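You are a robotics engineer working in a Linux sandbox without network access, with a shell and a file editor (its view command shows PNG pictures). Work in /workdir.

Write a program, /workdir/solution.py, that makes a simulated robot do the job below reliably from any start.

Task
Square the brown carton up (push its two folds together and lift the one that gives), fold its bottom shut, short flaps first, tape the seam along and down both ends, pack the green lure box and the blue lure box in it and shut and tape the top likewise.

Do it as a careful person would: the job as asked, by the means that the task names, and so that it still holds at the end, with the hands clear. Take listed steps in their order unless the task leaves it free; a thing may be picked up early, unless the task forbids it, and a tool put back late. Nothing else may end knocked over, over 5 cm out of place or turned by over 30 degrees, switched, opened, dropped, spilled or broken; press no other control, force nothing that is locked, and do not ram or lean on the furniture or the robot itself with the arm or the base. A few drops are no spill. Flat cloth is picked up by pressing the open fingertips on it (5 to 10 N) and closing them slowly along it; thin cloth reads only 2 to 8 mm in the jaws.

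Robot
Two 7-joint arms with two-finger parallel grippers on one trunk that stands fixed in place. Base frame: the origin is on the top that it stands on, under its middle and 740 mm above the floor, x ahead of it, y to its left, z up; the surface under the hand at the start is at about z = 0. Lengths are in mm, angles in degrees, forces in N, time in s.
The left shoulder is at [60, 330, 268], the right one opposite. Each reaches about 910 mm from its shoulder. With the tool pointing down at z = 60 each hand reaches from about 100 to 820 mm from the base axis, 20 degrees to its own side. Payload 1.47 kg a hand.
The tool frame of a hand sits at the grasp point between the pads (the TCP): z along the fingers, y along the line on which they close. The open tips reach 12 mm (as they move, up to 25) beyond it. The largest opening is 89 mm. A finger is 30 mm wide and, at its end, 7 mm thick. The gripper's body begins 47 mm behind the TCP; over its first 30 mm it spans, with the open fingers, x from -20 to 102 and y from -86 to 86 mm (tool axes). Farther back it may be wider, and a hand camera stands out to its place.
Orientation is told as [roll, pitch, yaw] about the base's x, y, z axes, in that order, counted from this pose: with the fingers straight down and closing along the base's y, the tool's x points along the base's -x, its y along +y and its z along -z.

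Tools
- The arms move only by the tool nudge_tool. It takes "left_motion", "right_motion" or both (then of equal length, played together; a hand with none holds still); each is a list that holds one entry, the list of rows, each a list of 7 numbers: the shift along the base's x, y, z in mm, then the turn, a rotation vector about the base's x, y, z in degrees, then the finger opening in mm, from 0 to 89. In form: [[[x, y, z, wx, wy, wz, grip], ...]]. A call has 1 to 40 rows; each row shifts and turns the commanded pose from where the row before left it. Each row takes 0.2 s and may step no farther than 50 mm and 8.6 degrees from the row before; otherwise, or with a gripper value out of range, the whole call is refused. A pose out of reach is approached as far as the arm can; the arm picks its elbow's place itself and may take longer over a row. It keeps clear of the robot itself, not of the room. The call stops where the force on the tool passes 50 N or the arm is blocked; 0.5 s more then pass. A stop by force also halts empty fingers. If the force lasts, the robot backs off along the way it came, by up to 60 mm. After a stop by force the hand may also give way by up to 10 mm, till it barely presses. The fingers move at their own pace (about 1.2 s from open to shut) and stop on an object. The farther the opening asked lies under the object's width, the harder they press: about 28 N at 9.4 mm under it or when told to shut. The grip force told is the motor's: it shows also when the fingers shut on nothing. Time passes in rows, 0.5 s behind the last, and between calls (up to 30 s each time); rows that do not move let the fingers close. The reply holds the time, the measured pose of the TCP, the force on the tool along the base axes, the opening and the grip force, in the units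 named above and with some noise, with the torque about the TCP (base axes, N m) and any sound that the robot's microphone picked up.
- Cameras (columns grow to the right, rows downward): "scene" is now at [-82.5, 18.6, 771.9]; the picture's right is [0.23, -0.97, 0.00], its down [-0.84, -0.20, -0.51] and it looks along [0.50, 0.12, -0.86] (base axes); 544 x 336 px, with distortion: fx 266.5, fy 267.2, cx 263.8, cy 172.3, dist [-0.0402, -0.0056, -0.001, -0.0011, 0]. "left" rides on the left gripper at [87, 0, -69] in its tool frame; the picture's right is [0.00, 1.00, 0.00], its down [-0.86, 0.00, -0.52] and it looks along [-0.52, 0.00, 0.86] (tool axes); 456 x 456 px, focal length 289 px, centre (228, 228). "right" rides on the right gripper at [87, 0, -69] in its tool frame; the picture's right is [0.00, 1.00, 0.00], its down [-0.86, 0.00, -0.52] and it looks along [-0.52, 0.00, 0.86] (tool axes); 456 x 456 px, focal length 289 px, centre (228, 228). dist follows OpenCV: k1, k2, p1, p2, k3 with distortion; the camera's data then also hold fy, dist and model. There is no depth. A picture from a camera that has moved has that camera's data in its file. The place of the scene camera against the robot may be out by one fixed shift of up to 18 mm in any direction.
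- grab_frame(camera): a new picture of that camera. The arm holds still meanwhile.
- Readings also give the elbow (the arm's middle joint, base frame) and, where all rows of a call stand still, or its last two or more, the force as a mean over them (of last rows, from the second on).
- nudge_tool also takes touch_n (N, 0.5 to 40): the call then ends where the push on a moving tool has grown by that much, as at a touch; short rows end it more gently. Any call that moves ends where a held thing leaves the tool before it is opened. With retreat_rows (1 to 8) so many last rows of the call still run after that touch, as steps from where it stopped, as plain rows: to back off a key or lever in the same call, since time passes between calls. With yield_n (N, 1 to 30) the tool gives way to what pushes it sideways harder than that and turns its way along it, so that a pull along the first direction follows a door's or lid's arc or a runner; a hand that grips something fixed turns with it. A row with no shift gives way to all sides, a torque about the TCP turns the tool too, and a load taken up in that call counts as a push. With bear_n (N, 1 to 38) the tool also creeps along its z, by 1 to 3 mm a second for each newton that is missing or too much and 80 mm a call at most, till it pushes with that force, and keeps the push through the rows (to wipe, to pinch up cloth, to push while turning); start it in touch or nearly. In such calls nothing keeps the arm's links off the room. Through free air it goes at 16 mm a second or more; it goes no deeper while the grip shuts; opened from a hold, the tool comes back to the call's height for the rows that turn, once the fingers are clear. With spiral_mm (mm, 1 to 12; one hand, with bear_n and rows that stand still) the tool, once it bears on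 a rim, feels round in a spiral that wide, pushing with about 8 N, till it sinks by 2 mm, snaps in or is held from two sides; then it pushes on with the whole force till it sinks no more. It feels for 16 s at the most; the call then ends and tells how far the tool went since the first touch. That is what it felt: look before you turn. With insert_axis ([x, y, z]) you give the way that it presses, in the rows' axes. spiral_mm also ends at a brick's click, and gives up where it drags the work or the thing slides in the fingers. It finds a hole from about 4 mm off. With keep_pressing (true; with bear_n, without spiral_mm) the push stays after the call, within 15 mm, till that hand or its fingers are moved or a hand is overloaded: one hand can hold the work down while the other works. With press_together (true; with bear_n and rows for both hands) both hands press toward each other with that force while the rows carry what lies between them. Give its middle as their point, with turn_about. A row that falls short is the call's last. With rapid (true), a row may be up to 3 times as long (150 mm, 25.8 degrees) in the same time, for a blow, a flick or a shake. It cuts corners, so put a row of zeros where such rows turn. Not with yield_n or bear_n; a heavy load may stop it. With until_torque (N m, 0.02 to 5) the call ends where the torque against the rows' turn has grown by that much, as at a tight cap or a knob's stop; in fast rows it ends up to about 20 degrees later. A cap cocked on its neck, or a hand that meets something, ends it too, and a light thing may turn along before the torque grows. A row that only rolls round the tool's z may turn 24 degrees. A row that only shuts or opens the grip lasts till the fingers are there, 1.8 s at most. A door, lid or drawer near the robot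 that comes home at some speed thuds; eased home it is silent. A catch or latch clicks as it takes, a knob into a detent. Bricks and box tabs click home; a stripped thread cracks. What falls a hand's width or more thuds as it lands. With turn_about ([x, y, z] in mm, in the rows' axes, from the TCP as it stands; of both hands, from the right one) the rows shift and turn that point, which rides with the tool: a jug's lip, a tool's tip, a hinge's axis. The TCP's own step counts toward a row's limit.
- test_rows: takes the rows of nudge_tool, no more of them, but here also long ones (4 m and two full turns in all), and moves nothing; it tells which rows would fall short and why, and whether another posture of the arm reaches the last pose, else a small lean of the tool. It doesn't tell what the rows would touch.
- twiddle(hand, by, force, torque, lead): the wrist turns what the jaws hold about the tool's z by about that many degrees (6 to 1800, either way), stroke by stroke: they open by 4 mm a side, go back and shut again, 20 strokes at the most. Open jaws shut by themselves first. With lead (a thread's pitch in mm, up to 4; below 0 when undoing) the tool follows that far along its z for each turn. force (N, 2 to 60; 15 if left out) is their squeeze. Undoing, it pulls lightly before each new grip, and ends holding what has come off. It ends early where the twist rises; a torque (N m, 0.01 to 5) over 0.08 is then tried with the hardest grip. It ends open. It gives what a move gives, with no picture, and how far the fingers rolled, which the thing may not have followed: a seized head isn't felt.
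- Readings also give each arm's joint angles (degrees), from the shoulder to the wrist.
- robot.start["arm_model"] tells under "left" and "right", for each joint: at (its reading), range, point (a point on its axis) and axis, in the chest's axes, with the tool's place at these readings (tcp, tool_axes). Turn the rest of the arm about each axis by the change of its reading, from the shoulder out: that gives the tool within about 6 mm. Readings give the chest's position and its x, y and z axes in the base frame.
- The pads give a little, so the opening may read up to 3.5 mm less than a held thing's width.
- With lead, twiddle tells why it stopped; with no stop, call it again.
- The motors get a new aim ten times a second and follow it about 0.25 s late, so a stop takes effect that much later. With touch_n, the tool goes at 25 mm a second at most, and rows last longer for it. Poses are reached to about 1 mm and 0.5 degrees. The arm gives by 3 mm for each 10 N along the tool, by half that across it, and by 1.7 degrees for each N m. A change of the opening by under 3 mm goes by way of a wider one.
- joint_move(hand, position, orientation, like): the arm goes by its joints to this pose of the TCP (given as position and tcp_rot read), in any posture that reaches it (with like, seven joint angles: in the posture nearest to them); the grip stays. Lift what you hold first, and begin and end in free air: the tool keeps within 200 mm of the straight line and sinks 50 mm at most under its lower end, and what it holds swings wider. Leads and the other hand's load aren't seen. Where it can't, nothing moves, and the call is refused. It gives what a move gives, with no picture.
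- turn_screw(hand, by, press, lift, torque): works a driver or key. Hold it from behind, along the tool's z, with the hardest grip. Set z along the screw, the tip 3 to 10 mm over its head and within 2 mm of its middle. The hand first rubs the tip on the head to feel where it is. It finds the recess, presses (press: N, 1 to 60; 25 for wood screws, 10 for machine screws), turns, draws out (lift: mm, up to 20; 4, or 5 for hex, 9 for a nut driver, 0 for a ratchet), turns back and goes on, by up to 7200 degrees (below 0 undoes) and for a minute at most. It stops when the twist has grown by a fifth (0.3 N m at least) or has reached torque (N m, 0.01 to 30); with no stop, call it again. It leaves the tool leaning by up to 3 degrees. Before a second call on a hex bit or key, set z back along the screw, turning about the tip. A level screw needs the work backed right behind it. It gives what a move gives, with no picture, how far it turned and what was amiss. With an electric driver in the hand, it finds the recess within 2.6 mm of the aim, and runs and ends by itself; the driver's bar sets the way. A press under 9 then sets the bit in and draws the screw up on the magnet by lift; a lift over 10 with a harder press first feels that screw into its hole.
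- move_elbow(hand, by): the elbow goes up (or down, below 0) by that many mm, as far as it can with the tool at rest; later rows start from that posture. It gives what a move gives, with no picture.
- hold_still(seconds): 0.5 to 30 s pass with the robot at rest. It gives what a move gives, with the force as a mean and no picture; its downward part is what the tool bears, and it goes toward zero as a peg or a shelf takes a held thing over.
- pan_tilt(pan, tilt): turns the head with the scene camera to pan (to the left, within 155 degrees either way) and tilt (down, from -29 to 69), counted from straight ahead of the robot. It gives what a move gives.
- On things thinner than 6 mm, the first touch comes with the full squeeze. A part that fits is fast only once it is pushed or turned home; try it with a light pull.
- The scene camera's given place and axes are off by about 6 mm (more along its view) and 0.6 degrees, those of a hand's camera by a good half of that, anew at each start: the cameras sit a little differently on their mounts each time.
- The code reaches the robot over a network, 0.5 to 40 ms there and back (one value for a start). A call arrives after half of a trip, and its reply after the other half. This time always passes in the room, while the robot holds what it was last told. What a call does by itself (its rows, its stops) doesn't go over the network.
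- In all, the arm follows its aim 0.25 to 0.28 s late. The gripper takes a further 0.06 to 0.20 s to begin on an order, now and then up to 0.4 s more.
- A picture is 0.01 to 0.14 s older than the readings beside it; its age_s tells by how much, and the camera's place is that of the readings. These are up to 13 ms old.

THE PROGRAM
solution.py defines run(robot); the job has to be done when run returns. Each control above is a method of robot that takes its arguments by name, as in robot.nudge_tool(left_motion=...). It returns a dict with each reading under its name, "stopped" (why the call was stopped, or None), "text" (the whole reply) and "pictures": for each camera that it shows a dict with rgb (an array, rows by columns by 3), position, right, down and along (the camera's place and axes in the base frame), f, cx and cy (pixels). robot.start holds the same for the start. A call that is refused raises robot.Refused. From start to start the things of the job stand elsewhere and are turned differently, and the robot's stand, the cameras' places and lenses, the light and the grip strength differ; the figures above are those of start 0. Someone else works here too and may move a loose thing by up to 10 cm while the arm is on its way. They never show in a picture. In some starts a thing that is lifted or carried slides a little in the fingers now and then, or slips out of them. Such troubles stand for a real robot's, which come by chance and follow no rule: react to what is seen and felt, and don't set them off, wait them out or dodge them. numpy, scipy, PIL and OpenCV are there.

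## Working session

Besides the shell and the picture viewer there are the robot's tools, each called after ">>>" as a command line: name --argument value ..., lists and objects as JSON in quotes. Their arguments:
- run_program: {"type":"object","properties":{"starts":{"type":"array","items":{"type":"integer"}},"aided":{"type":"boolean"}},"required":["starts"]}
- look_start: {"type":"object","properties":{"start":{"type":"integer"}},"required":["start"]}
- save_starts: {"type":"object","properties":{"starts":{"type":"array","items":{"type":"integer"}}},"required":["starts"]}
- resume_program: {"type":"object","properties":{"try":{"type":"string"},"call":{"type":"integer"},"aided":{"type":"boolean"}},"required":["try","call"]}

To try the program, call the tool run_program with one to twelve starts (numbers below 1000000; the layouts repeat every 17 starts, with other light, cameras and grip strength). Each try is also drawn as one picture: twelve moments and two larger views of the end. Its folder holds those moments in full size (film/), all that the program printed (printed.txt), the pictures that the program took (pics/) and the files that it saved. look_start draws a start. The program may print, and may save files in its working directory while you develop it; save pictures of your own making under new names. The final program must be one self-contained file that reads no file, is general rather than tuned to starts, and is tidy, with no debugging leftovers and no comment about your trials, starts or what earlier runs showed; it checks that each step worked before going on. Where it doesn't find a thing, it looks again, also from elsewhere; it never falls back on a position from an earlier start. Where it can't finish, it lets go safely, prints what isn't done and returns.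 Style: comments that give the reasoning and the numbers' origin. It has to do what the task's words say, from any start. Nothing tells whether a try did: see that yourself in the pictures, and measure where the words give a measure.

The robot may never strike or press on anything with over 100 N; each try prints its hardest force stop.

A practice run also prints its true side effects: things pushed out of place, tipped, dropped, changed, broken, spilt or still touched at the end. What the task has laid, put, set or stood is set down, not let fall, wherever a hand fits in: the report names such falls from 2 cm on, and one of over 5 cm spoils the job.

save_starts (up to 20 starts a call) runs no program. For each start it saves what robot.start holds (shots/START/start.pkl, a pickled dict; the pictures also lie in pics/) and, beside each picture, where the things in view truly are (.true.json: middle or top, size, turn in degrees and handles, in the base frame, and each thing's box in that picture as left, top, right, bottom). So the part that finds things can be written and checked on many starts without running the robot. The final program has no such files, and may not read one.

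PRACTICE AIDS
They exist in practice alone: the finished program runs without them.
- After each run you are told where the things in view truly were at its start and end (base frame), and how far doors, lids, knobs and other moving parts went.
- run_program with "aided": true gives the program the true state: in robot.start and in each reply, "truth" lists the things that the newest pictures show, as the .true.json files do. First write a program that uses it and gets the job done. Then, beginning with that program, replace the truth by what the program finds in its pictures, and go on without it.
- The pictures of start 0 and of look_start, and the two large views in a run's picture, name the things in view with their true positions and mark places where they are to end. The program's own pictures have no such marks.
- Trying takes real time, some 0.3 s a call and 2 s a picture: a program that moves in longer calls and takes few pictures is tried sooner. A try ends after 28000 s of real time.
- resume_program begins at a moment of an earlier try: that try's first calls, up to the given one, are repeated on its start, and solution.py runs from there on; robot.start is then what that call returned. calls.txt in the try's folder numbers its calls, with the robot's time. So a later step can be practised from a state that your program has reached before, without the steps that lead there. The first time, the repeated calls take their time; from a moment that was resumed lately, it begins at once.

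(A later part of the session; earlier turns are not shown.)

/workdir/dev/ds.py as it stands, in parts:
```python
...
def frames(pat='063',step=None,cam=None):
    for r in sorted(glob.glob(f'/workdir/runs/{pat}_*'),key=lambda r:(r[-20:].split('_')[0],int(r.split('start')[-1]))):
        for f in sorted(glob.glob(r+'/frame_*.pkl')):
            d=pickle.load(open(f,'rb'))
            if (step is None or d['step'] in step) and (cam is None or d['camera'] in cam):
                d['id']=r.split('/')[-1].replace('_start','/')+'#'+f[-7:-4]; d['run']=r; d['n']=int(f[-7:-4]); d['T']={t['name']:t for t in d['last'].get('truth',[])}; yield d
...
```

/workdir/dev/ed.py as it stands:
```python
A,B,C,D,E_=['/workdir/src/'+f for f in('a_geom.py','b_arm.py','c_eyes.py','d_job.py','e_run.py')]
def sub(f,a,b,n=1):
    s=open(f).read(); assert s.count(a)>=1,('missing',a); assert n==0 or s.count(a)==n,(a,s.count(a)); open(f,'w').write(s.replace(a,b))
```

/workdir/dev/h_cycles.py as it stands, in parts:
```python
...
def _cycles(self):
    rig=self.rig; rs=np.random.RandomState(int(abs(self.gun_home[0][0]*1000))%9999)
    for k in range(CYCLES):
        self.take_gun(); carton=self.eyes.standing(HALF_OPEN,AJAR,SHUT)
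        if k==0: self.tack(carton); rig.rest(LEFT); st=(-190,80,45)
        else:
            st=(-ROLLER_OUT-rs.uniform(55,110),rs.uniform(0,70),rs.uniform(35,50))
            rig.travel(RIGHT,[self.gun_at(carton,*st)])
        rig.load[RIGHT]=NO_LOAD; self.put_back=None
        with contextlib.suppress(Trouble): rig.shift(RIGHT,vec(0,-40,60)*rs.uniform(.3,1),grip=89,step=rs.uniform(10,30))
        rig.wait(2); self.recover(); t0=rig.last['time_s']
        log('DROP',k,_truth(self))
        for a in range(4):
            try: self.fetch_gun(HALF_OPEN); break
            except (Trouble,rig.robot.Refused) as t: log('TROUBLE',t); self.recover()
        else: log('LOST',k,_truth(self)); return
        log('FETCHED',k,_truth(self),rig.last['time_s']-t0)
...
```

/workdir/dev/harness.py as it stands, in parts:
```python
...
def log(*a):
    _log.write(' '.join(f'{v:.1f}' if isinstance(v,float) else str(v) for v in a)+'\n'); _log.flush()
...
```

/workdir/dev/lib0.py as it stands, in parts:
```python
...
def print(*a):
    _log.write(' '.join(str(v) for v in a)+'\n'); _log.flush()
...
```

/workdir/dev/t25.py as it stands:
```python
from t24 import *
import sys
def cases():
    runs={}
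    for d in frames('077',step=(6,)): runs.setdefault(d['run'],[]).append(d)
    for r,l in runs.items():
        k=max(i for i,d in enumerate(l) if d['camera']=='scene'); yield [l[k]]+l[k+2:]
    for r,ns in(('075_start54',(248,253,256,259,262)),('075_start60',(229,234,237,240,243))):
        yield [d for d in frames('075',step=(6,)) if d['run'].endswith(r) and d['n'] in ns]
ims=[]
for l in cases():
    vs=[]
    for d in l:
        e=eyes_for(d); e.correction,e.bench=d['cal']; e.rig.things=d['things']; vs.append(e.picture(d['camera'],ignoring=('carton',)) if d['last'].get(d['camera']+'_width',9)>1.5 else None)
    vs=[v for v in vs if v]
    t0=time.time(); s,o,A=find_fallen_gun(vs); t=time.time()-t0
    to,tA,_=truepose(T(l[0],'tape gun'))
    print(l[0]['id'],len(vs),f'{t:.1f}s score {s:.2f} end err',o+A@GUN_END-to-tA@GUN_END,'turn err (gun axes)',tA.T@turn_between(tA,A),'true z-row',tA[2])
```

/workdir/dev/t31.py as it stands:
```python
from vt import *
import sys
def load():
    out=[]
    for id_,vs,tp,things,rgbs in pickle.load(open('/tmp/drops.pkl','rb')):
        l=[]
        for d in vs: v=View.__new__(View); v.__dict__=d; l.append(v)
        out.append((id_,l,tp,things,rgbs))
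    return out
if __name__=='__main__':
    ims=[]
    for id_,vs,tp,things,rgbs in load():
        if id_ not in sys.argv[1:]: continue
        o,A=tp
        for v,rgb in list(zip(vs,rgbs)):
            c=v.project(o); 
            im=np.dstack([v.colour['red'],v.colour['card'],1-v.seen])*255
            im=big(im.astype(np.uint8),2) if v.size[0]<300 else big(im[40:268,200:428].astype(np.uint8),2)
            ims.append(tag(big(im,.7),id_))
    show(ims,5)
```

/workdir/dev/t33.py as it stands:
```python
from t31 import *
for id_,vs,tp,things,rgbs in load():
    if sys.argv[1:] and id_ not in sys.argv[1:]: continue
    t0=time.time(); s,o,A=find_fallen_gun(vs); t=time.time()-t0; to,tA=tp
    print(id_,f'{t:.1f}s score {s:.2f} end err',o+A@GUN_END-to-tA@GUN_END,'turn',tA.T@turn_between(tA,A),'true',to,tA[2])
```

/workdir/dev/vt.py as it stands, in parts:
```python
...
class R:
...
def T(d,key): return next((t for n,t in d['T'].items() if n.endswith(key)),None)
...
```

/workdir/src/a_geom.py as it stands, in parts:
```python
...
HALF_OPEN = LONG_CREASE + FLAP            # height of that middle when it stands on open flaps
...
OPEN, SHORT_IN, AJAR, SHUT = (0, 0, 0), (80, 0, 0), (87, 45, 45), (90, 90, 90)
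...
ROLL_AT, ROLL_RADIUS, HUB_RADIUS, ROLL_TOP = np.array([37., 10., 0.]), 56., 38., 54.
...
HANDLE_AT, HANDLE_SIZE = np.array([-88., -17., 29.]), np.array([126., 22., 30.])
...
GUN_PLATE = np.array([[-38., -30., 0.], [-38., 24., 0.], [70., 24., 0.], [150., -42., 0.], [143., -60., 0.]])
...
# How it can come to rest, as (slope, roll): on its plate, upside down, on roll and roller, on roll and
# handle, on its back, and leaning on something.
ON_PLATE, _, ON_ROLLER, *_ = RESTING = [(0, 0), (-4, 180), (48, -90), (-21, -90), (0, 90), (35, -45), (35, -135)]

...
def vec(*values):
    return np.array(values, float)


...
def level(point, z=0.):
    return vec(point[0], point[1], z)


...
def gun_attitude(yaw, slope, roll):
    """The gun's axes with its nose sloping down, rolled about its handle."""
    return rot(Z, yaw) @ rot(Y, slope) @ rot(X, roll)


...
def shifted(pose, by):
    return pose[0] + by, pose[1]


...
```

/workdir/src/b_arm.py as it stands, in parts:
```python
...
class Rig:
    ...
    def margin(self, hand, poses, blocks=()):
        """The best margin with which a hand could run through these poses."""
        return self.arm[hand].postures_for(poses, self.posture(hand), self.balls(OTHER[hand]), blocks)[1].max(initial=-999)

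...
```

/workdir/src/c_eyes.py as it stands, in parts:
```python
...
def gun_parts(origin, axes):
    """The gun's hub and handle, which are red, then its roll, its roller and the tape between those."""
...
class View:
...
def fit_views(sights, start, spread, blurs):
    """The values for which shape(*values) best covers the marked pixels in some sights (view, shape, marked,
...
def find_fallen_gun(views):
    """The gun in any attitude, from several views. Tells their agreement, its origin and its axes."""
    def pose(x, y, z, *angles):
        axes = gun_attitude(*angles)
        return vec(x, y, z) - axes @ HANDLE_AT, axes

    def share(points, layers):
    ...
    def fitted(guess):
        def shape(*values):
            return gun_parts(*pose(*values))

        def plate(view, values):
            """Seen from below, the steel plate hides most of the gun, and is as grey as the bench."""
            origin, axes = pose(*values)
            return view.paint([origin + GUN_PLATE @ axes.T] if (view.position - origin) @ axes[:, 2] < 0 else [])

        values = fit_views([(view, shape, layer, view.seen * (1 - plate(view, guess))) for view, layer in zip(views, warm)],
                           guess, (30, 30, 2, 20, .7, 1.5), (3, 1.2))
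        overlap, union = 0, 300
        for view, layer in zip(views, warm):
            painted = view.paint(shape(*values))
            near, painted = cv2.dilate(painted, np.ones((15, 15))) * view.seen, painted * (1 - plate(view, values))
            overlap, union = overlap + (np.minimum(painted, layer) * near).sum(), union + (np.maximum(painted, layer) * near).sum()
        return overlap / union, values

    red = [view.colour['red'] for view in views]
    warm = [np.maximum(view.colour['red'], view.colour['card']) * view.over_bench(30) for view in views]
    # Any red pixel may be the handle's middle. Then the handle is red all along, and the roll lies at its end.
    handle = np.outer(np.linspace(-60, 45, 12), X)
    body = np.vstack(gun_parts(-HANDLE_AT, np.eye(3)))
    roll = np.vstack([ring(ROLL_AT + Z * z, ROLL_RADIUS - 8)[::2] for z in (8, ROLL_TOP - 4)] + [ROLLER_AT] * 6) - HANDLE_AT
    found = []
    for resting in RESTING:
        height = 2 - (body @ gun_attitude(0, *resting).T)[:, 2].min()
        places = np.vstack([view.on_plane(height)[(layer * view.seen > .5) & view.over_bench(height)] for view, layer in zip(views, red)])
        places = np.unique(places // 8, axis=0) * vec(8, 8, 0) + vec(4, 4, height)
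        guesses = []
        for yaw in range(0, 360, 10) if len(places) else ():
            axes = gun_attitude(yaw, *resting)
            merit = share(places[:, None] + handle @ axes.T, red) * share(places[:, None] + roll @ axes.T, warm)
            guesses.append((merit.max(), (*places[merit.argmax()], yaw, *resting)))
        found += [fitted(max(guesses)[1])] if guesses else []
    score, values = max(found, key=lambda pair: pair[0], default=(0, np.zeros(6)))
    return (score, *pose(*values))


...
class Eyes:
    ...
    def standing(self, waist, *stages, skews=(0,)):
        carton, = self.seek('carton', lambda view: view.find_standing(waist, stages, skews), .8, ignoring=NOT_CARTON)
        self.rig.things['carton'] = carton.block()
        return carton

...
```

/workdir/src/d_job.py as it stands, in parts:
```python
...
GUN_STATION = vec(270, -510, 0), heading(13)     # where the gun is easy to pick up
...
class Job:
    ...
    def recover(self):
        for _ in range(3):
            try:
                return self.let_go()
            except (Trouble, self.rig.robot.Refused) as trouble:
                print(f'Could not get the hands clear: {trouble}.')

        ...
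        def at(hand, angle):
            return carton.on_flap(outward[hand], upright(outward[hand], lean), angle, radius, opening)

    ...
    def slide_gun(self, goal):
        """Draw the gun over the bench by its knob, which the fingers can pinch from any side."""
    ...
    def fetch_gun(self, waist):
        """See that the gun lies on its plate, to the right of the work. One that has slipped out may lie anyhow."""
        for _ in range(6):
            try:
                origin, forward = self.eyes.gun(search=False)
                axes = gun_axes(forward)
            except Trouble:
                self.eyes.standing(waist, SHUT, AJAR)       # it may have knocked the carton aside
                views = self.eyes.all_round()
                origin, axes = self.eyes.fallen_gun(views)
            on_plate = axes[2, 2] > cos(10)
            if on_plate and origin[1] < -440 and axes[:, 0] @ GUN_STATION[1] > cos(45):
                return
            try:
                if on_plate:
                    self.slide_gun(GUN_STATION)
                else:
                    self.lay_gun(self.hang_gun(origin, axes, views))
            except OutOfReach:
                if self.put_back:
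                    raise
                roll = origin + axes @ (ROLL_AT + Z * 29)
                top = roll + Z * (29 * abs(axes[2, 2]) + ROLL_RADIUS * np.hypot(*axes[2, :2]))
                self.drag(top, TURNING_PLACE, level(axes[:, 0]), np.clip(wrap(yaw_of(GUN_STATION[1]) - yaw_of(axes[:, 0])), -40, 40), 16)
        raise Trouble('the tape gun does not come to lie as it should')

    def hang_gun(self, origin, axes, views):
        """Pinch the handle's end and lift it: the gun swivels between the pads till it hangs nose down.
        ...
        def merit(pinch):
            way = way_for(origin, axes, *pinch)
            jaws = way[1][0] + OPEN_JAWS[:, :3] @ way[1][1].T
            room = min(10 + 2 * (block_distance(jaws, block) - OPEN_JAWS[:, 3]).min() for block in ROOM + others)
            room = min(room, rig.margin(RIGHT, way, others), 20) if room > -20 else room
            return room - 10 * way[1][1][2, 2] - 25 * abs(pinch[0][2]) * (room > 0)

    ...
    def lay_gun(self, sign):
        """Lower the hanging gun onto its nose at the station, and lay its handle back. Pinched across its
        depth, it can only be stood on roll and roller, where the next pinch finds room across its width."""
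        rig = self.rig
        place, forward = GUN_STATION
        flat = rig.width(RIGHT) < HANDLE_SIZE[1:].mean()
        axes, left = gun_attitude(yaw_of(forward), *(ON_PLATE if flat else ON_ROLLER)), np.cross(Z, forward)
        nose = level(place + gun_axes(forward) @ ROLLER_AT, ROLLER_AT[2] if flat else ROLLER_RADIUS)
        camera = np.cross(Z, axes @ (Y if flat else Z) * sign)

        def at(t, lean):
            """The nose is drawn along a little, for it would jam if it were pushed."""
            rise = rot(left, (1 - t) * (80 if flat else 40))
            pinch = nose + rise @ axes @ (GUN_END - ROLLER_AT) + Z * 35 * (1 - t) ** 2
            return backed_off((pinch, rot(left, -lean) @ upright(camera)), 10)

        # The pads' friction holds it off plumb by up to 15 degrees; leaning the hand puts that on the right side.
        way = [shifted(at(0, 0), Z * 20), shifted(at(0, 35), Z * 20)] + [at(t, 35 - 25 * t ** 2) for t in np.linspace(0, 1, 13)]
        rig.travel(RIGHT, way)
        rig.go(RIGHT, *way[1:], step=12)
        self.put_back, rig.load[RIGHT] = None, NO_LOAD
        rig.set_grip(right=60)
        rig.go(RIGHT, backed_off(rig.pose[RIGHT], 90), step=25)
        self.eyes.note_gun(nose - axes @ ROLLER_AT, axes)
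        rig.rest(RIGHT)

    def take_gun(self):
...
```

```bash
cd /workdir/dev; for s in 75 78; do echo "--- $s"; grep -E "^     gun|LAID|FETCHED|TROUBLE|> (hang|lay|slide|drag|fallen)|nudge R.*g2" ../runs/081_start$s/log.txt | sed 's/nudge //' | cut -c1-150 | head -90; done
```

```text
--- 75
#20 34s R [ 310 -486   79] F[ 1.9 -0.4  2.6] w28.1 g22   
#21 35s R [ 304 -492   79] F[0.4 0.  0.2] w28.1 g22   
   > slide_gun None
   > fallen_gun ([ 269.4 -514.1   -4.9] ..)
#45 84s R [ 145 -553   38] F[-0.1  1.9  2.1] w21.9 g22   
#47 87s R [ 145 -554   48] F[ 0.1  0.7 -2.9] w21.9 g22   
     gun c[269.0, -513.0, 33.0] handle[-89. -34.   5.] yaw11.0 tilt4 M [-0.14, 0.35, 0.0] fingers [ -0.2  -0.4 -10. ]
#49 89s R [ 177 -542  108] F[-0.3 -0.9 -2.3] w21.9 g22   
     gun c[300.0, -503.0, 64.0] handle[-85. -33.  25.] yaw10.0 tilt15 M [-0.19, 0.06, -0.11] fingers [ -0.2  -0.4 -10. ]
#51 92s R [ 209 -532  165] F[-0.6  0.3 -3. ] w21.9 g22   
     gun c[324.0, -494.0, 93.0] handle[-78. -31.  45.] yaw10.0 tilt28 M [-0.11, 0.25, 0.04] fingers [ -0.2  -0.3 -10. ]
#53 94s R [ 239 -520  224] F[ 0.7  0.2 -3.6] w21.9 g22   
     gun c[337.0, -485.0, 121.0] handle[-63. -29.  65.] yaw10.0 tilt44 M [-0.2, 0.21, -0.02] fingers [ -0.1  -0.2 -10. ]
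#55 96s R [ 272 -509  282] F[-0.4  0.4 -3.1] w21.9 g22   
     gun c[330.0, -482.0, 147.0] handle[-32. -23.  87.] yaw9.0 tilt67 M [-0.17, 0.17, 0.02] fingers [ -0.1  -0.1 -10. ]
#57 99s R [ 303 -499  340] F[ 0.   0.  -3.9] w21.9 g22   
     gun c[354.0, -472.0, 202.0] handle[-26. -23.  88.] yaw10.0 tilt71 M [-0.12, 0.23, 0.01] fingers [ -0.1   0.  -10. ]
   > hang_gun 1.00
#62 106s R [ 363 -507  360] F[ 0.   0.7 -4.2] w21.9 g22   
     gun c[411.0, -480.0, 220.0] handle[-19. -21.  91.] yaw10.0 tilt76 M [-0.11, 0.19, 0.03] fingers [ 2.9  0.7 -9.5]
#64 107s R [ 361 -507  359] F[-0.9  0.7 -4.2] w21.9 g22   
     gun c[425.0, -476.0, 228.0] handle[-27. -23.  88.] yaw11.0 tilt70 M [-0.15, 0.3, -0.02] fingers [ 5.6  1.2 -8.2]
#66 109s R [ 361 -507  339] F[-0.4 -0.2 -3.5] w21.9 g22   
     gun c[424.0, -476.0, 208.0] handle[-27. -23.  88.] yaw11.0 tilt71 M [-0.11, 0.29, 0.02] fingers [ 5.6  1.2 -8.2]
#68 110s R [ 331 -514  326] F[ 0.1 -0.2 -3.7] w21.9 g21   
     gun c[392.0, -484.0, 193.0] handle[-25. -22.  90.] yaw11.0 tilt72 M [-0.11, 0.24, 0.01] fingers [ 5.6  1.3 -8.2]
#70 112s R [ 302 -519  310] F[ 0.1 -0.4 -4.5] w21.9 g22   
     gun c[361.0, -490.0, 177.0] handle[-23. -22.  90.] yaw10.0 tilt73 M [-0.13, 0.31, 0.03] fingers [ 5.5  1.2 -8.3]
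#72 113s R [ 276 -527  291] F[ 0.7  0.4 -3.1] w21.9 g22   
     gun c[333.0, -497.0, 157.0] handle[-23. -22.  90.] yaw11.0 tilt73 M [-0.18, 0.22, 0.0] fingers [ 5.4  1.2 -8.3]
#74 114s R [ 249 -535  274] F[-1.2  0.   3.5] w21.9 g22   
     gun c[320.0, -505.0, 146.0] handle[-33. -22.  86.] yaw8.0 tilt67 M [-0.31, -0.44, -0.01] fingers [ 5.5  1.1 -8.3]
#76 115s R [ 225 -541  251] F[-2.7 -0.8  5.3] w21.9 g22   
     gun c[317.0, -506.0, 136.0] handle[-48. -26.  78.] yaw10.0 tilt56 M [-0.19, -0.44, -0.02] fingers [ 5.2  1.  -8.5]
#78 116s R [ 205 -543  222] F[-0.9 -0.7  1.3] w21.9 g22   
     gun c[313.0, -504.0, 123.0] handle[-61. -29.  67.] yaw11.0 tilt45 M [-0.22, -0.38, -0.09] fingers [ 4.9  1.  -8.7]
#80 118s R [ 187 -547  194] F[-1.6 -0.9 -0.1] w21.9 g22   
     gun c[306.0, -504.0, 110.0] handle[-70. -33.  56.] yaw12.0 tilt37 M [-0.15, -0.36, -0.02] fingers [ 4.5  1.  -8.9]
#82 119s R [ 172 -551  164] F[ 0.8 -0.7 -0.5] w21.9 g22   
     gun c[297.0, -507.0, 95.0] handle[-76. -33.  45.] yaw12.0 tilt29 M [-0.13, -0.31, -0.07] fingers [ 4.2  0.8 -9.1]
#84 120s R [ 160 -554  135] F[ 0.4  0.4 -0.5] w21.9 g22   
     gun c[291.0, -507.0, 80.0] handle[-81. -36.  35.] yaw12.0 tilt22 M [-0.13, -0.32, 0.01] fingers [ 3.7  0.8 -9.3]
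#86 121s R [ 152 -555  104] F[-0.8 -0.9  0.2] w21.9 g22   
     gun c[285.0, -508.0, 64.0] handle[-85. -36.  23.] yaw12.0 tilt14 M [-0.18, -0.33, -0.14] fingers [ 3.2  0.6 -9.5]
#88 123s R [ 146 -556   72] F[-0.2 -0.6 -0.1] w21.9 g22   
     gun c[280.0, -508.0, 47.0] handle[-87. -38.  13.] yaw13.0 tilt8 M [-0.15, -0.38, -0.18] fingers [ 2.6  0.5 -9.6]
#90 124s R [ 145 -556   40] F[0.9 0.6 0.2] w21.9 g22   
     gun c[277.0, -508.0, 30.0] handle[-87. -38.   2.] yaw13.0 tilt1 M [0.03, -0.32, -0.13] fingers [ 1.9  0.4 -9.8]
   > lay_gun None
LAID 1 c[277.0, -509.0, 29.0] handle[-87. -37.   0.] yaw13.0 tilt0
   > fallen_gun ([ 279.2 -514.    -6.2] ..)
#118 178s R [ 156 -554   36] F[0.2 0.6 2.9] w22.1 g22   
#120 181s R [ 156 -554   46] F[-0.5 -0.5 -2.8] w22.1 g22   
     gun c[278.0, -512.0, 33.0] handle[-88. -36.   5.] yaw12.0 tilt4 M [-0.11, 0.33, 0.0] fingers [ -0.2  -0.6 -10. ]
#122 184s R [ 188 -543  106] F[-0.3  0.3 -3.4] w22.1 g22   
     gun c[309.0, -503.0, 64.0] handle[-85. -34.  26.] yaw11.0 tilt16 M [-0.18, 0.24, 0.02] fingers [ -0.1  -0.5 -10. ]
#124 186s R [ 219 -531  165] F[ 1.  -0.2 -2.8] w22.1 g22   
     gun c[333.0, -492.0, 95.0] handle[-77. -32.  46.] yaw11.0 tilt29 M [-0.18, 0.16, 0.01] fingers [ -0.1  -0.4 -10. ]
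#126 189s R [ 251 -519  223] F[-0.6  0.4 -1.4] w22.1 g22   
     gun c[348.0, -484.0, 124.0] handle[-61. -28.  67.] yaw10.0 tilt46 M [-0.2, 0.22, -0.01] fingers [ -0.1  -0.2 -10. ]
#128 191s R [ 283 -508  282] F[-0.8 -0.6 -1.3] w22.1 g22   
     gun c[338.0, -482.0, 149.0] handle[-26. -21.  89.] yaw8.0 tilt72 M [-0.15, 0.06, 0.0] fingers [ -0.   -0.1 -10. ]
#130 193s R [ 313 -497  342] F[-0.1 -0.6 -4. ] w22.1 g22   
     gun c[342.0, -474.0, 200.0] handle[ -5. -18.  94.] yaw6.0 tilt85 M [-0.08, 0.09, 0.01] fingers [ -0.  -0. -10.]
   > hang_gun 1.00
#135 202s R [ 363 -506  360] F[-0.2  1.  -5. ] w22.1 g22   
     gun c[377.0, -519.0, 216.0] handle[-23.  12.  92.] yaw15.0 tilt102 M [0.04, 0.1, 0.02] fingers [ 2.9  0.6 -9.6]
#137 204s R [ 360 -506  359] F[-0.9  0.1 -4. ] w22.1 g23   
     gun c[387.0, -519.0, 216.0] handle[-27.  12.  90.] yaw11.0 tilt105 M [0.1, 0.11, -0.01] fingers [ 5.5  1.2 -8.2]
#139 204s R [ 360 -507  339] F[-0.9  0.5 -3. ] w22.1 g22   
     gun c[385.0, -520.0, 195.0] handle[-26.  12.  91.] yaw11.0 tilt104 M [0.01, 0.11, 0.01] fingers [ 5.5  1.3 -8.2]
#141 206s R [ 329 -514  327] F[-0.7  0.7 -4.4] w22.1 g22   
     gun c[354.0, -527.0, 183.0] handle[-25.  13.  90.] yaw11.0 tilt104 M [0.05, 0.16, -0.01] fingers [ 5.5  1.2 -8.2]
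#143 207s R [ 300 -520  310] F[ 0.5 -0.2 -4.1] w22.1 g22   
     gun c[323.0, -533.0, 166.0] handle[-24.  13.  91.] yaw13.0 tilt103 M [0.07, 0.18, 0.05] fingers [ 5.5  1.3 -8.3]
#145 208s R [ 272 -527  297] F[-0.5 -1.1  5.2] w22.1 g22   
     gun c[298.0, -539.0, 153.0] handle[-26.  11.  90.] yaw14.0 tilt104 M [0.16, -0.15, -0.05] fingers [ 5.5  1.2 -8.3]
#147 210s R [ 247 -532  272] F[ 0.1 -0.1  1.4] w22.1 g22   
     gun c[307.0, -535.0, 140.0] handle[-51.   5.  80.] yaw14.0 tilt121 M [0.21, -0.15, -0.05] fingers [ 5.3  1.2 -8.4]
#149 211s R [ 224 -537  247] F[-0.1 -0.3  0.3] w22.1 g22   
     gun c[302.0, -535.0, 127.0] handle[-64.   2.  70.] yaw14.0 tilt132 M [0.2, -0.22, -0.03] fingers [ 5.   1.2 -8.6]
#151 212s R [ 204 -543  222] F[ 0.5 -1.3 -1.2] w22.1 g22   
     gun c[295.0, -539.0, 113.0] handle[-74.   0.  60.] yaw14.0 tilt140 M [0.26, -0.22, 0.02] fingers [ 4.8  1.1 -8.7]
#153 213s R [ 187 -547  193] F[-0.4 -0.1 -0.8] w22.1 g22   
     gun c[288.0, -540.0, 97.0] handle[-81.  -2.  49.] yaw14.0 tilt149 M [0.28, -0.15, 0.07] fingers [ 4.4  1.1 -8.9]
#155 214s R [ 172 -551  164] F[ 0.4 -0.7 -1.2] w22.1 g22   
     gun c[280.0, -542.0, 82.0] handle[-87.  -4.  37.] yaw14.0 tilt156 M [0.22, -0.29, -0.06] fingers [ 3.9  0.9 -9.2]
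#157 216s R [ 160 -554  133] F[-0.3 -0.5 -0.5] w22.1 g22   
     gun c[275.0, -543.0, 65.0] handle[-91.  -5.  27.] yaw14.0 tilt164 M [0.26, -0.21, 0.0] fingers [ 3.5  0.8 -9.3]
#159 217s R [ 151 -556  102] F[ 1.   0.  -1.2] w22.1 g22   
--- 78
#21 34s R [ 222 -455   79] F[ 0.8 -0.8  2.9] w27.7 g27   
#22 37s R [ 303 -492   79] F[0.5 1.3 0.7] w27.7 g28   
   > slide_gun None
   > fallen_gun ([ 272.3 -510.5   -7.6] ..)
#46 86s R [ 150 -560   31] F[-0.1 -0.2  0.3] w22.1 g28   
#48 89s R [ 151 -560   40] F[-0.5 -0.7 -3. ] w22.1 g28   
     gun c[272.0, -512.0, 35.0] handle[-87. -39.   2.] yaw14.0 tilt3 M [-0.21, 0.56, 0.0] fingers [ -0.1   0.5 -10. ]
#50 92s R [ 180 -546  100] F[-0.2  0.5 -3.4] w22.1 g27   
     gun c[301.0, -498.0, 66.0] handle[-84. -39.  23.] yaw14.0 tilt15 M [-0.2, 0.34, 0.0] fingers [ -0.    0.4 -10. ]
#52 94s R [ 212 -533  160] F[-0.2  0.1 -1.5] w22.1 g28   
     gun c[326.0, -485.0, 98.0] handle[-75. -38.  45.] yaw14.0 tilt29 M [-0.16, 0.1, 0.01] fingers [  0.    0.3 -10. ]
#54 96s R [ 243 -519  219] F[ 0.6 -0.3 -2. ] w22.1 g28   
     gun c[341.0, -476.0, 127.0] handle[-59. -33.  67.] yaw14.0 tilt46 M [-0.18, 0.15, 0.0] fingers [  0.    0.2 -10. ]
#56 99s R [ 274 -505  279] F[ 0.  -0.4 -2.9] w22.1 g28   
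     gun c[329.0, -473.0, 152.0] handle[-20. -23.  90.] yaw15.0 tilt74 M [-0.19, 0.19, -0.04] fingers [ -0.1   0.1 -10. ]
#58 101s R [ 305 -492  340] F[ 0.5 -0.4 -4.8] w22.1 g28   
     gun c[339.0, -466.0, 206.0] handle[ -2. -18.  93.] yaw12.0 tilt86 M [-0.13, 0.16, 0.02] fingers [ -0.   0. -10.]
   > hang_gun 1.00
CYCLE TROUBLE what the right hand held has slipped out
```

```bash
cd /workdir/dev; for s in 79; do awk '/DROP 0/{f=1} f' ../runs/080_start$s/log.txt | sed 's/blue@[^ ]* //; s/green@[^ ]* //; s/[lrbf][bt]f:[^ ]* //g' | grep -v "joint L\|pic left" | cut -c1-170 | sed -n 9,24p; done; tail -12 ../runs/081_start78/log.txt | cut -c1-200; grep -E "LAID|FETCHED" ../runs/081_start75/log.txt; cat t29.py
```

```text
#200 434s pic right brown@[244,45,119]y-65t90 bw:90.1 redt@[393,-224,49]y-108t90
#201 436s joint R [ 345 -478  345] F[-0.4  0.6 -0.3] w88.8 q[ 15 -37 -30 125 -16  87  -7]   
   > fallen_gun ([409.1 -43.3  26.1] ..)
#202 446s nudge R [ 345 -478  345] F[ 0.1 -0.1  0.4] w69.7   
#203 450s joint R [ 369 -220  133] F[ 0.2 -0.6  2.3] w69.7 q[ 51 -46 -64 174 -47  14 129]   
#204 450s pic right brown@[244,45,119]y-65t90 bw:90.1 redt@[340,-171,49]y-139t90
   > fallen_gun ([405.8 -43.   17.9] ..)
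#205 461s nudge R [ 378 -191  111] F[-0.8  0.1  4.7] w77.8  STOP row 3 (right hand): the force on the tool passed its limit at 50 
TROUBLE stopped in row 3 (right hand): the force on the tool passed its limit at 50 N (the readings are from after the stop); the commanded pose is now the measured one
#206 463s nudge R [ 372 -197  290] F[-0.3 -0.2  0.3] w70.0   
#207 467s joint R [ 345 -478  344] F[ 0.5  0.7 -0.5] w70.0 q[ 15 -38 -30 125 -17  87  -8]   
#208 467s pic right brown@[244,45,119]y-65t90 bw:90.1 redt@[353,-154,49]y-140t90
   > find_gun (0.55 [ 399.2 -681.2    0. ] y46.7)
#209 467s pic scene brown@[244,45,119]y-65t90 bw:90.1 redt@[353,-154,49]y-140t90
#216 478s joint R [ 212 -250  326] F[ 0.  -0.7 -0.3] w70.0 q[ 46 -89   8 159 -14  88  45]   
#217 478s pic right brown@[244,45,119]y-65t90 bw:90.1 redt@[353,-154,49]y-140t90
#57 99s pic scene blue@[215,334,16]y152t0 green@[239,184,16]y12t0 redt@[329,-473,152]y15t74
     gun c[329.0, -473.0, 152.0] handle[-20. -23.  90.] yaw15.0 tilt74 M [-0.19, 0.19, -0.04] fingers [ -0.1   0.1 -10. ]
#58 101s nudge R [ 305 -492  340] F[ 0.5 -0.4 -4.8] w22.1 g28   
#59 101s pic scene blue@[215,334,16]y152t0 green@[239,184,16]y12t0 redt@[339,-466,206]y12t86
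     gun c[339.0, -466.0, 206.0] handle[ -2. -18.  93.] yaw12.0 tilt86 M [-0.13, 0.16, 0.02] fingers [ -0.   0. -10.]
#60 103s pan_t   
   > hang_gun 1.00
#61 104s joint R [ 366 -505  361] F[ 0.1 -1.1  0.5] w14.6 g1 q[ 17 -30 -34 117 -17  88 154]   
CYCLE TROUBLE what the right hand held has slipped out
#62 105s joint R [ 366 -505  361] F[-0.4  0.4 -0.6] w0.1 g21 q[ 17 -30 -34 117 -16  88 152]  STOP ght hand): the held thing left the tool; the commanded pose is n 
#63 109s joint R [ 345 -478  344] F[ 0.2  0.4 -0.7] w0.1 g21 q[ 15 -38 -30 125 -17  87  -7]   
===== end call 63
LAID 1 c[277.0, -509.0, 29.0] handle[-87. -37.   0.] yaw13.0 tilt0
LAID -1 c[266.0, -549.0, 27.0] handle[-95.  -5.  -6.] yaw13.0 tilt176
FETCHED c[275.0, -509.0, 29.0] handle[-87. -38.   0.] yaw13.0 tilt0
exec(open('t25.py').read().split('ims=[]')[0]); exec(open('/workdir/src/d_job.py').read())
class Stop(Exception): pass
first=True
for l in cases():
    d=l[0]; job=Job(R(d)); rig=job.rig; rig.things=dict(d['things']); rig.things['carton']=Carton(WORK_PLACE,Y,HALF_OPEN,0,SHUT).block()
    o,A,_=truepose(T(d,'tape gun'))
    rig.set_grip=lambda **k:None
    def tr(hand,way,**k):
        print(d['id'],'margin',round(rig.margin(hand,way),1),'with things',round(rig.margin(hand,way,list(rig.things.values())),1),'grasp',way[1][0],'fingers',way[1][1][:,2],'closing(gun)',A.T@way[1][1][:,1],f'{time.time()-t0:.1f}s'); raise Stop
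    rig.travel=tr; t0=time.time()
    try: job.hang_gun(o,A,[])
    except Stop: pass
for w in(22,30):
    for s in(1,-1):
        rig.last['right_width']=w
        try: job.lay_gun(s)
        except Stop: pass
for o,y in(((223,-270,0),-77),((174,-315,0),-62),((279,-375,0),131),((400,-300,0),130),((300,-300,0),175),((200,-500,0),100)):
    job.eyes.gun=lambda **k:(vec(*o),heading(y))
    try: job.slide_gun(GUN_STATION)
    except Stop: pass
```

```bash
cd /workdir/dev; cat > e34.py <<'E'
from ed import *
sub(C,"""    def pose(x, y, z, *angles):
        axes = gun_attitude(*angles)
        return vec(x, y, z) - axes @ HANDLE_AT, axes
""","""    body = np.vstack([*gun_parts(0, np.eye(3)), GUN_PLATE])

    def pose(x, y, *angles):
        \"\"\"With the handle's middle over x, y and its lowest point on the bench.\"\"\"
        axes = gun_attitude(*angles)
        return level(vec(x, y, 0) - axes @ HANDLE_AT, -(body @ axes[2]).min()), axes
""")
sub(C,"guess, (30, 30, 2, 20, .7, 1.5), (3, 1.2))","guess, (30, 30, 20, .7, 1.5), (3, 1.2))")
sub(C,"    body = np.vstack(gun_parts(-HANDLE_AT, np.eye(3)))\n","")
sub(C,"        height = 2 - (body @ gun_attitude(0, *resting).T)[:, 2].min()\n","        origin, axes = pose(0, 0, 0, *resting)\n        height = (origin + axes @ HANDLE_AT)[2]\n")
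sub(C,"(*places[merit.argmax()], yaw, *resting)","(*places[merit.argmax(), :2], yaw, *resting)")
sub(C,"default=(0, np.zeros(6))","default=(0, np.zeros(5))")
sub(D,"""        # The pads' friction holds it off plumb by up to 15 degrees; leaning the hand puts that on the right side.
        way = [shifted(at(0, 0), Z * 20), shifted(at(0, 35), Z * 20)] + [at(t, 35 - 25 * t ** 2) for t in np.linspace(0, 1, 13)]
""","""        # The pads' friction holds it off plumb by up to 30 degrees; swinging the hand puts that on the right side.
        way = [shifted(at(0, lean), Z * 20) for lean in (-22, 40)] + [at(t, 40 - 30 * t ** 2) for t in np.linspace(0, 1, 13)]
""")
E
PYTHONPATH=. python3 e34.py; time python3 t33.py | cut -c1-95
cat > t34.py <<'E'
from t31 import *
exec(open('/workdir/src/d_job.py').read())
class Stop(Exception): pass
d=next(frames('080',step=(6,)))
for id_,vs,(o,A),things,rgbs in load():
    job=Job(R(d)); rig=job.rig; rig.things=things
    rig.set_grip=lambda **k:None
    def tr(hand,way,**k):
        print(id_,'margin',round(rig.margin(hand,way),1),'with things',round(rig.margin(hand,way,list(rig.things.values())),1),'grasp',way[1][0],'fingers',way[1][1][:,2],'closing(gun)',A.T@way[1][1][:,1],f'{time.time()-t0:.1f}s'); raise Stop
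    rig.travel=tr; t0=time.time()
    try:
        if A[2,2]<.98: job.hang_gun(o,A,[])
        else: job.eyes.gun=lambda **k:(o,A[:,0]); job.slide_gun(GUN_STATION)
    except Stop: pass
for w in(22,30):
    for s in(1,-1):
        rig.last['right_width']=w; rig.things={}
        try: job.lay_gun(s)
        except Stop: pass
E
python3 t34.py
```

```text
077/63#195 5.8s score 0.43 end err [   5.2 -260.9  193. ] turn [  33.6 -105.8  -29.5] true [339
077/64#214 6.2s score 0.71 end err [ 0.4 -1.3 27.6] turn [5.9 4.9 0. ] true [ 223. -270.    0.]
077/65#201 6.4s score 0.80 end err [-1.8  0.3  5.4] turn [ 1.8 -0.6  0.8] true [ 279.  -218.7  
077/66#202 6.7s score 0.76 end err [-3.9  0.5  5.4] turn [ 1.7 -1.5  0.7] true [ 307.4 -223.6  
077/67#236 6.4s score 0.82 end err [-0.8 -1.7  5.6] turn [ 2.6 -1.   0.9] true [ 298.  -224.   
077/68#212 6.6s score 0.84 end err [-0.5 -1.4  4.7] turn [ 3.6 -1.2  0.1] true [ 306.  -280.4  
077/69#194 6.2s score 0.84 end err [-2.   0.   3.9] turn [-0.3  0.2 -0.6] true [ 245.7 -249.9  
077/70#247 6.4s score 0.73 end err [-2.3 -1.8  1.7] turn [-3.8 -0.6 -0.4] true [ 174. -315.    
077/71#222 6.0s score 0.72 end err [1.3 4.  2.7] turn [ 0.5 -1.4 -1.9] true [ 397.8 -284.    55
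077/72#212 5.9s score 0.78 end err [ 0.2 -4.9  0.3] turn [-2.1 -0.1 -2.2] true [ 184.2 -418.2  
077/73#183 6.9s score 0.60 end err [ 3.8  1.3 -0.7] turn [-1.3 -0.3 -1.9] true [ 415.2 -255.4  
077/74#244 7.2s score 0.79 end err [ 2.8 -1.7 -0.1] turn [-0.7 -0.3 -0.9] true [ 347. -495.    
075/54#248 6.0s score 0.67 end err [ 0.1  2.  -1.3] turn [ 0.7  1.6 -0.5] true [ 368.7 -331.2  
075/60#229 7.1s score 0.66 end err [ 7.1 -2.7 -1.9] turn [-1.8  0.4 -1.1] true [ 380.8 -271.9  
080/75#190 6.7s score 0.78 end err [-3.2  0.5  8.9] turn [ 3.1 -1.2  1.7] true [ 284.1 -273.8  
080/75#213 6.5s score 0.78 end err [-3.2  0.3  8.5] turn [ 2.3 -1.1  1.7] true [ 287.1 -273.5  
080/77#184 6.9s score 0.72 end err [4.8 3.1 3.4] turn [-0.6 -2.1  0.2] true [ 385.5 -172.    55
080/79#189 6.7s score 0.78 end err [-2.4  0.3  2.6] turn [ 6.2 -0.1 -0.7] true [ 365.5 -214.8  
080/79#209 6.2s score 0.80 end err [-2.2 -1.8  1. ] turn [ 2.7 -0.  -0.9] true [ 334.6 -131.6  
080/80#172 6.5s score 0.81 end err [-3.2  3.3 -0.2] turn [ 2.6 -0.5  0.7] true [ 388. -199.    
080/81#252 6.3s score 0.78 end err [-2.9  3.5  0.3] turn [ 3.7 -0.5  0.1] true [ 323. -130.    
080/82#245 6.1s score 0.73 end err [4.4 0.3 4.3] turn [ 2.4 -1.1  0.4] true [ 405.1 -142.    55
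080/82#266 6.2s score 0.73 end err [ 1.7 -2.4  8.6] turn [ 1.8 -3.2 -1.1] true [ 326.8 -394.3  
080/82#294 5.7s score 0.43 end err [12.5  6.  12.4] turn [ 6.3 -3.  -7.6] true [  26.8 -565.   
077/63#195 margin -999.0 with things -999.0 grasp [296.3 565.3  28.9] fingers [-0.   0.1 -1. ] closing(gun) [-0.  1.  0.] 0.4s
077/64#214 margin 7.5 with things 7.5 grasp [ 241.1 -303.8   78.1] fingers [-0.  0. -1.] closing(gun) [ 0.9 -0.5  0. ] 2.0s
077/65#201 margin 81.7 with things 29.2 grasp [ 305.8 -137.5  202.8] fingers [ 0.  -0.7 -0.7] closing(gun) [0. 1. 0.] 2.8s
077/66#202 margin 75.3 with things 52.2 grasp [ 383.  -182.8  202.5] fingers [-0.4 -0.5 -0.7] closing(gun) [-0.  1.  0.] 2.6s
077/67#236 margin 81.9 with things 28.1 grasp [ 330.  -143.8  202.2] fingers [-0.  -0.7 -0.7] closing(gun) [ 0.  1. -0.] 2.8s
077/68#212 margin 70.7 with things 29.2 grasp [ 331.2 -198.6  202.8] fingers [ 0.  -0.7 -0.7] closing(gun) [ 0.  1. -0.] 2.9s
077/69#194 margin 23.2 with things 23.2 grasp [ 219.3 -163.   171.4] fingers [ 0.6 -0.2 -0.8] closing(gun) [-0. -0.  1.] 1.7s
077/70#247 margin -999.0 with things -999.0 grasp [ 200.2 -342.9   78.1] fingers [-0.  0. -1.] closing(gun) [ 0. -1. -0.] 1.8s
077/71#222 margin -1.3 with things -6.5 grasp [ 435.1 -162.5   29.6] fingers [ 0.   0.2 -1. ] closing(gun) [-0.  1. -0.] 0.2s
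077/72#212 margin -79.4 with things -79.4 grasp [ 148.4 -284.6   29.5] fingers [ 0.4 -0.7 -0.6] closing(gun) [-0.  0.  1.] 1.3s
077/73#183 margin -38.0 with things -38.0 grasp [ 522.  -195.5   30.8] fingers [ 0.5  0.4 -0.8] closing(gun) [ 0.  1. -0.] 0.2s
077/74#244 margin 37.6 with things 37.6 grasp [ 381.2 -477.6   78.1] fingers [-0. -0. -1.] closing(gun) [ 0.5 -0.9 -0. ] 0.9s
075/54#248 margin 8.2 with things 8.2 grasp [ 432.5 -435.6   30.8] fingers [ 0.4 -0.5 -0.8] closing(gun) [ 0.  1. -0.] 0.6s
075/60#229 margin 6.9 with things 6.9 grasp [ 458.  -367.    30.8] fingers [ 0.5 -0.5 -0.8] closing(gun) [-0.  1.  0.] 0.2s
080/75#190 margin 42.5 with things 14.3 grasp [ 300.9 -148.2   31.1] fingers [-0.   0.4 -0.9] closing(gun) [-0.  0. -1.] 0.8s
080/75#213 margin 42.5 with things 14.2 grasp [ 305.4 -148.    31.1] fingers [-0.   0.4 -0.9] closing(gun) [-0. -0. -1.] 0.8s
080/77#184 margin -9.7 with things -9.7 grasp [460.4 -72.5  31.2] fingers [ 0.2  0.4 -0.9] closing(gun) [-0.  1.  0.] 0.2s
080/79#189 margin 4.5 with things 4.5 grasp [ 432.1 -106.9   31.1] fingers [ 0.1  0.4 -0.9] closing(gun) [-0.  0.  1.] 0.2s
080/79#209 margin 14.2 with things 13.0 grasp [448.2 -75.5  31.1] fingers [ 0.3  0.3 -0.9] closing(gun) [ 0. -0.  1.] 0.3s
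080/80#172 margin 55.1 with things 12.6 grasp [ 376.8 -235.7   78.1] fingers [ 0.  0. -1.] closing(gun) [-0. -1. -0.] 2.3s
080/81#252 margin 49.3 with things 49.3 grasp [ 325.  -168.3   78.1] fingers [ 0.  0. -1.] closing(gun) [-0. -1. -0.] 2.3s
080/82#245 margin -16.8 with things -16.8 grasp [460.5 -30.4  31.2] fingers [ 0.2  0.4 -0.9] closing(gun) [ 0.  1. -0.] 0.2s
080/82#266 margin 30.1 with things 30.1 grasp [ 298.2 -267.9   28.5] fingers [ 0.  -0.1 -1. ] closing(gun) [-0.  1. -0.] 1.8s
080/82#294 margin 41.9 with things 41.9 grasp [ 155.9 -553.2   28.4] fingers [-0.1 -0.  -1. ] closing(gun) [-0.  1.  0.] 1.7s
080/82#294 margin -12.3 with things -12.3 grasp [ 359.1 -506.9  358.5] fingers [ 0.6  0.1 -0.8] closing(gun) [ 0.  1. -0.] 2.0s
080/82#294 margin -12.3 with things -12.3 grasp [ 359.1 -506.9  358.5] fingers [ 0.6  0.1 -0.8] closing(gun) [-0. -1.  0.] 2.3s
080/82#294 margin -4.5 with things -4.5 grasp [ 371.  -538.   344.8] fingers [ 0.6  0.1 -0.8] closing(gun) [ 0.  1. -0.] 2.5s
080/82#294 margin -4.5 with things -4.5 grasp [ 371.  -538.   344.8] fingers [ 0.6  0.1 -0.8] closing(gun) [-0. -1.  0.] 2.8s
real	2m37.352s
user	2m33.275s
sys	0m4.638s
```

```bash
cd /workdir/dev; cat > e35.py <<'E'
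from ed import *
sub(C,"guess, (30, 30, 20, .7, 1.5), (3, 1.2))","guess, (30, 30, 20, *[10 if guess[3:] in LEANING else .02] * 2), (3, 1.2))")
sub(C,"for resting in RESTING:","for resting in RESTING + LEANING:")
sub(A,"""handle, on its back, and leaning on something.
ON_PLATE, _, ON_ROLLER, *_ = RESTING = [(0, 0), (-4, 180), (48, -90), (-21, -90), (0, 90), (35, -45), (35, -135)]""","""handle; and roughly so on its back, or leaning on something.
ON_PLATE, _, ON_ROLLER, _ = RESTING = [(0, 0), (-4, 180), (48, -90), (-21, -90)]
LEANING = [(0, 90), (35, -45), (35, -135), (15, 0), (15, 180)]""")
sub(D,"[shifted(at(0, lean), Z * 20) for lean in (-22, 40)] + [at(t, 40 - 30 * t ** 2) for t in np.linspace(0, 1, 13)]","[shifted(at(0, -22), Z * 20 - forward * 50), shifted(at(0, 40), Z * 20)]\n        way += [at(t, 40 - 30 * t ** 2) for t in np.linspace(0, 1, 13)]")
sub(D,"""                top = roll + Z * (29 * abs(axes[2, 2]) + ROLL_RADIUS * np.hypot(*axes[2, :2]))
""","""                top = roll + Z * (29 * abs(axes[2, 2]) + 34 * np.hypot(*axes[2, :2]))     # on edge, the tips straddle it
""")
E
PYTHONPATH=. python3 e35.py; time python3 t33.py | cut -c1-75; python3 t34.py | tail -4
python3 - <<'E'
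s=open('/workdir/dev/h_cycles.py').read()
s=s.replace("        self.take_gun(); carton=self.eyes.standing(HALF_OPEN,AJAR,SHUT)\n","""        self.carton(HALF_OPEN,SHUT,AJAR)
        try: self.take_gun()
        except Trouble as t:
            log('TROUBLE take',t); self.recover(); self.fetch_gun(HALF_OPEN); self.take_gun()
        carton=self.eyes.standing(HALF_OPEN,AJAR,SHUT)
""")
open('/workdir/dev/h_cycles.py','w').write(s)
E
./b 0 5 0 h_cycles.py
```

```text
077/63#195 6.3s score 0.32 end err [   1.8 -252.4  189.1] turn [ 24.3 -98. 
077/64#214 7.9s score 0.78 end err [ 1.7 -0.5  0.1] turn [-0.   0.  -0.4] t
077/65#201 7.4s score 0.80 end err [0.7 2.7 2.9] turn [ 0.   0.2 -0.3] true
077/66#202 8.3s score 0.76 end err [-1.9  0.5  3.1] turn [-1.3 -1.1 -0.1] t
077/67#236 8.1s score 0.82 end err [1.9 0.2 3.4] turn [-0.1 -0.3  0.1] true
077/68#212 8.3s score 0.84 end err [ 0.4 -1.1  3. ] turn [-0.8 -0.9 -0.2] t
077/69#194 7.7s score 0.84 end err [-1.9 -0.   3.8] turn [ 0.1  0.3 -0.6] t
077/70#247 8.5s score 0.73 end err [-1.9 -3.   0. ] turn [-0.   0.   0.1] t
077/71#222 7.2s score 0.72 end err [ 2.9  3.3 -1.3] turn [-1.   0.1 -1.2] t
077/72#212 7.0s score 0.77 end err [-0.9 -3.   2.5] turn [-0.1 -0.2 -0.1] t
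077/73#183 7.5s score 0.59 end err [ 1.9  1.5 -1.4] turn [-0.9  0.1 -2.3] t
077/74#244 7.6s score 0.79 end err [ 1.5 -0.4  0. ] turn [-0.  -0.  -1.2] t
075/54#248 7.2s score 0.65 end err [ 0.7  1.6 -1.3] turn [-1.1  0.1 -0.4] t
075/60#229 7.5s score 0.68 end err [ 1.5 -3.6 12.4] turn [-8.  -4.   0.3] t
080/75#190 7.5s score 0.77 end err [-1.5 -2.   2.7] turn [ 0.5 -0.8 -0. ] t
080/75#213 7.3s score 0.78 end err [-1.6 -2.   2.7] turn [ 0.4 -0.7 -0. ] t
080/77#184 7.5s score 0.72 end err [ 6.3  2.  -1.3] turn [-1.1  0.1  0.9] t
080/79#189 7.0s score 0.81 end err [-1.8  1.2  2.6] turn [ 0.4 -0.3 -0.1] t
080/79#209 7.2s score 0.80 end err [-1.1 -0.7  2.6] turn [ 0.2 -0.  -0.1] t
080/80#172 7.9s score 0.80 end err [-4.  4.  0.] turn [-0.  -0.   1.2] true
080/81#252 7.7s score 0.78 end err [-3.3  3.8 -0. ] turn [-0.  -0.   0.4] t
080/82#245 7.3s score 0.75 end err [ 7.  -0.3 -1.3] turn [-1.2  0.1  0.9] t
080/82#266 7.6s score 0.73 end err [ 3.2 -1.6 -1.2] turn [-1.   0.1 -0.7] t
080/82#294 6.8s score 0.43 end err [ 9.4  0.1 -1.3] turn [-0.6  0.  -6.4] t
080/82#294 margin 27.5 with things 27.5 grasp [ 359.1 -506.9  358.5] fingers [ 0.6  0.1 -0.8] closing(gun) [ 0.  1. -0.] 2.0s
080/82#294 margin 27.5 with things 27.5 grasp [ 359.1 -506.9  358.5] fingers [ 0.6  0.1 -0.8] closing(gun) [-0. -1.  0.] 2.3s
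080/82#294 margin 23.8 with things 23.8 grasp [ 371.  -538.   344.8] fingers [ 0.6  0.1 -0.8] closing(gun) [ 0.  1. -0.] 2.5s
080/82#294 margin 23.8 with things 23.8 grasp [ 371.  -538.   344.8] fingers [ 0.6  0.1 -0.8] closing(gun) [-0. -1.  0.] 2.8s
ok
real	3m1.508s
user	2m59.462s
sys	0m2.727s
```

```bash
cd /workdir/dev; cat > e36.py <<'E'
from ed import *
sub(C,"""        values = fit_views([(view, shape, layer, view.seen * (1 - plate(view, guess))) for view, layer in zip(views, warm)],
                           guess, (30, 30, 20, *[10 if guess[3:] in LEANING else .02] * 2), (3, 1.2))
""","""        play = 10 if guess[3:] in LEANING else .02
        values = fit_views([(view, shape, layer, view.seen * (1 - plate(view, guess))) for view, layer in zip(views, warm)],
                           guess, (30, 30, 20, play, play), (3, 1.2))
""")
sub(C,"        return overlap / union, values\n","        return overlap / union - play / 200, values      # a freer fit must agree better\n")
E
PYTHONPATH=. python3 e36.py; ./b 0 5 0 h_cycles.py
```

```text
ok
```

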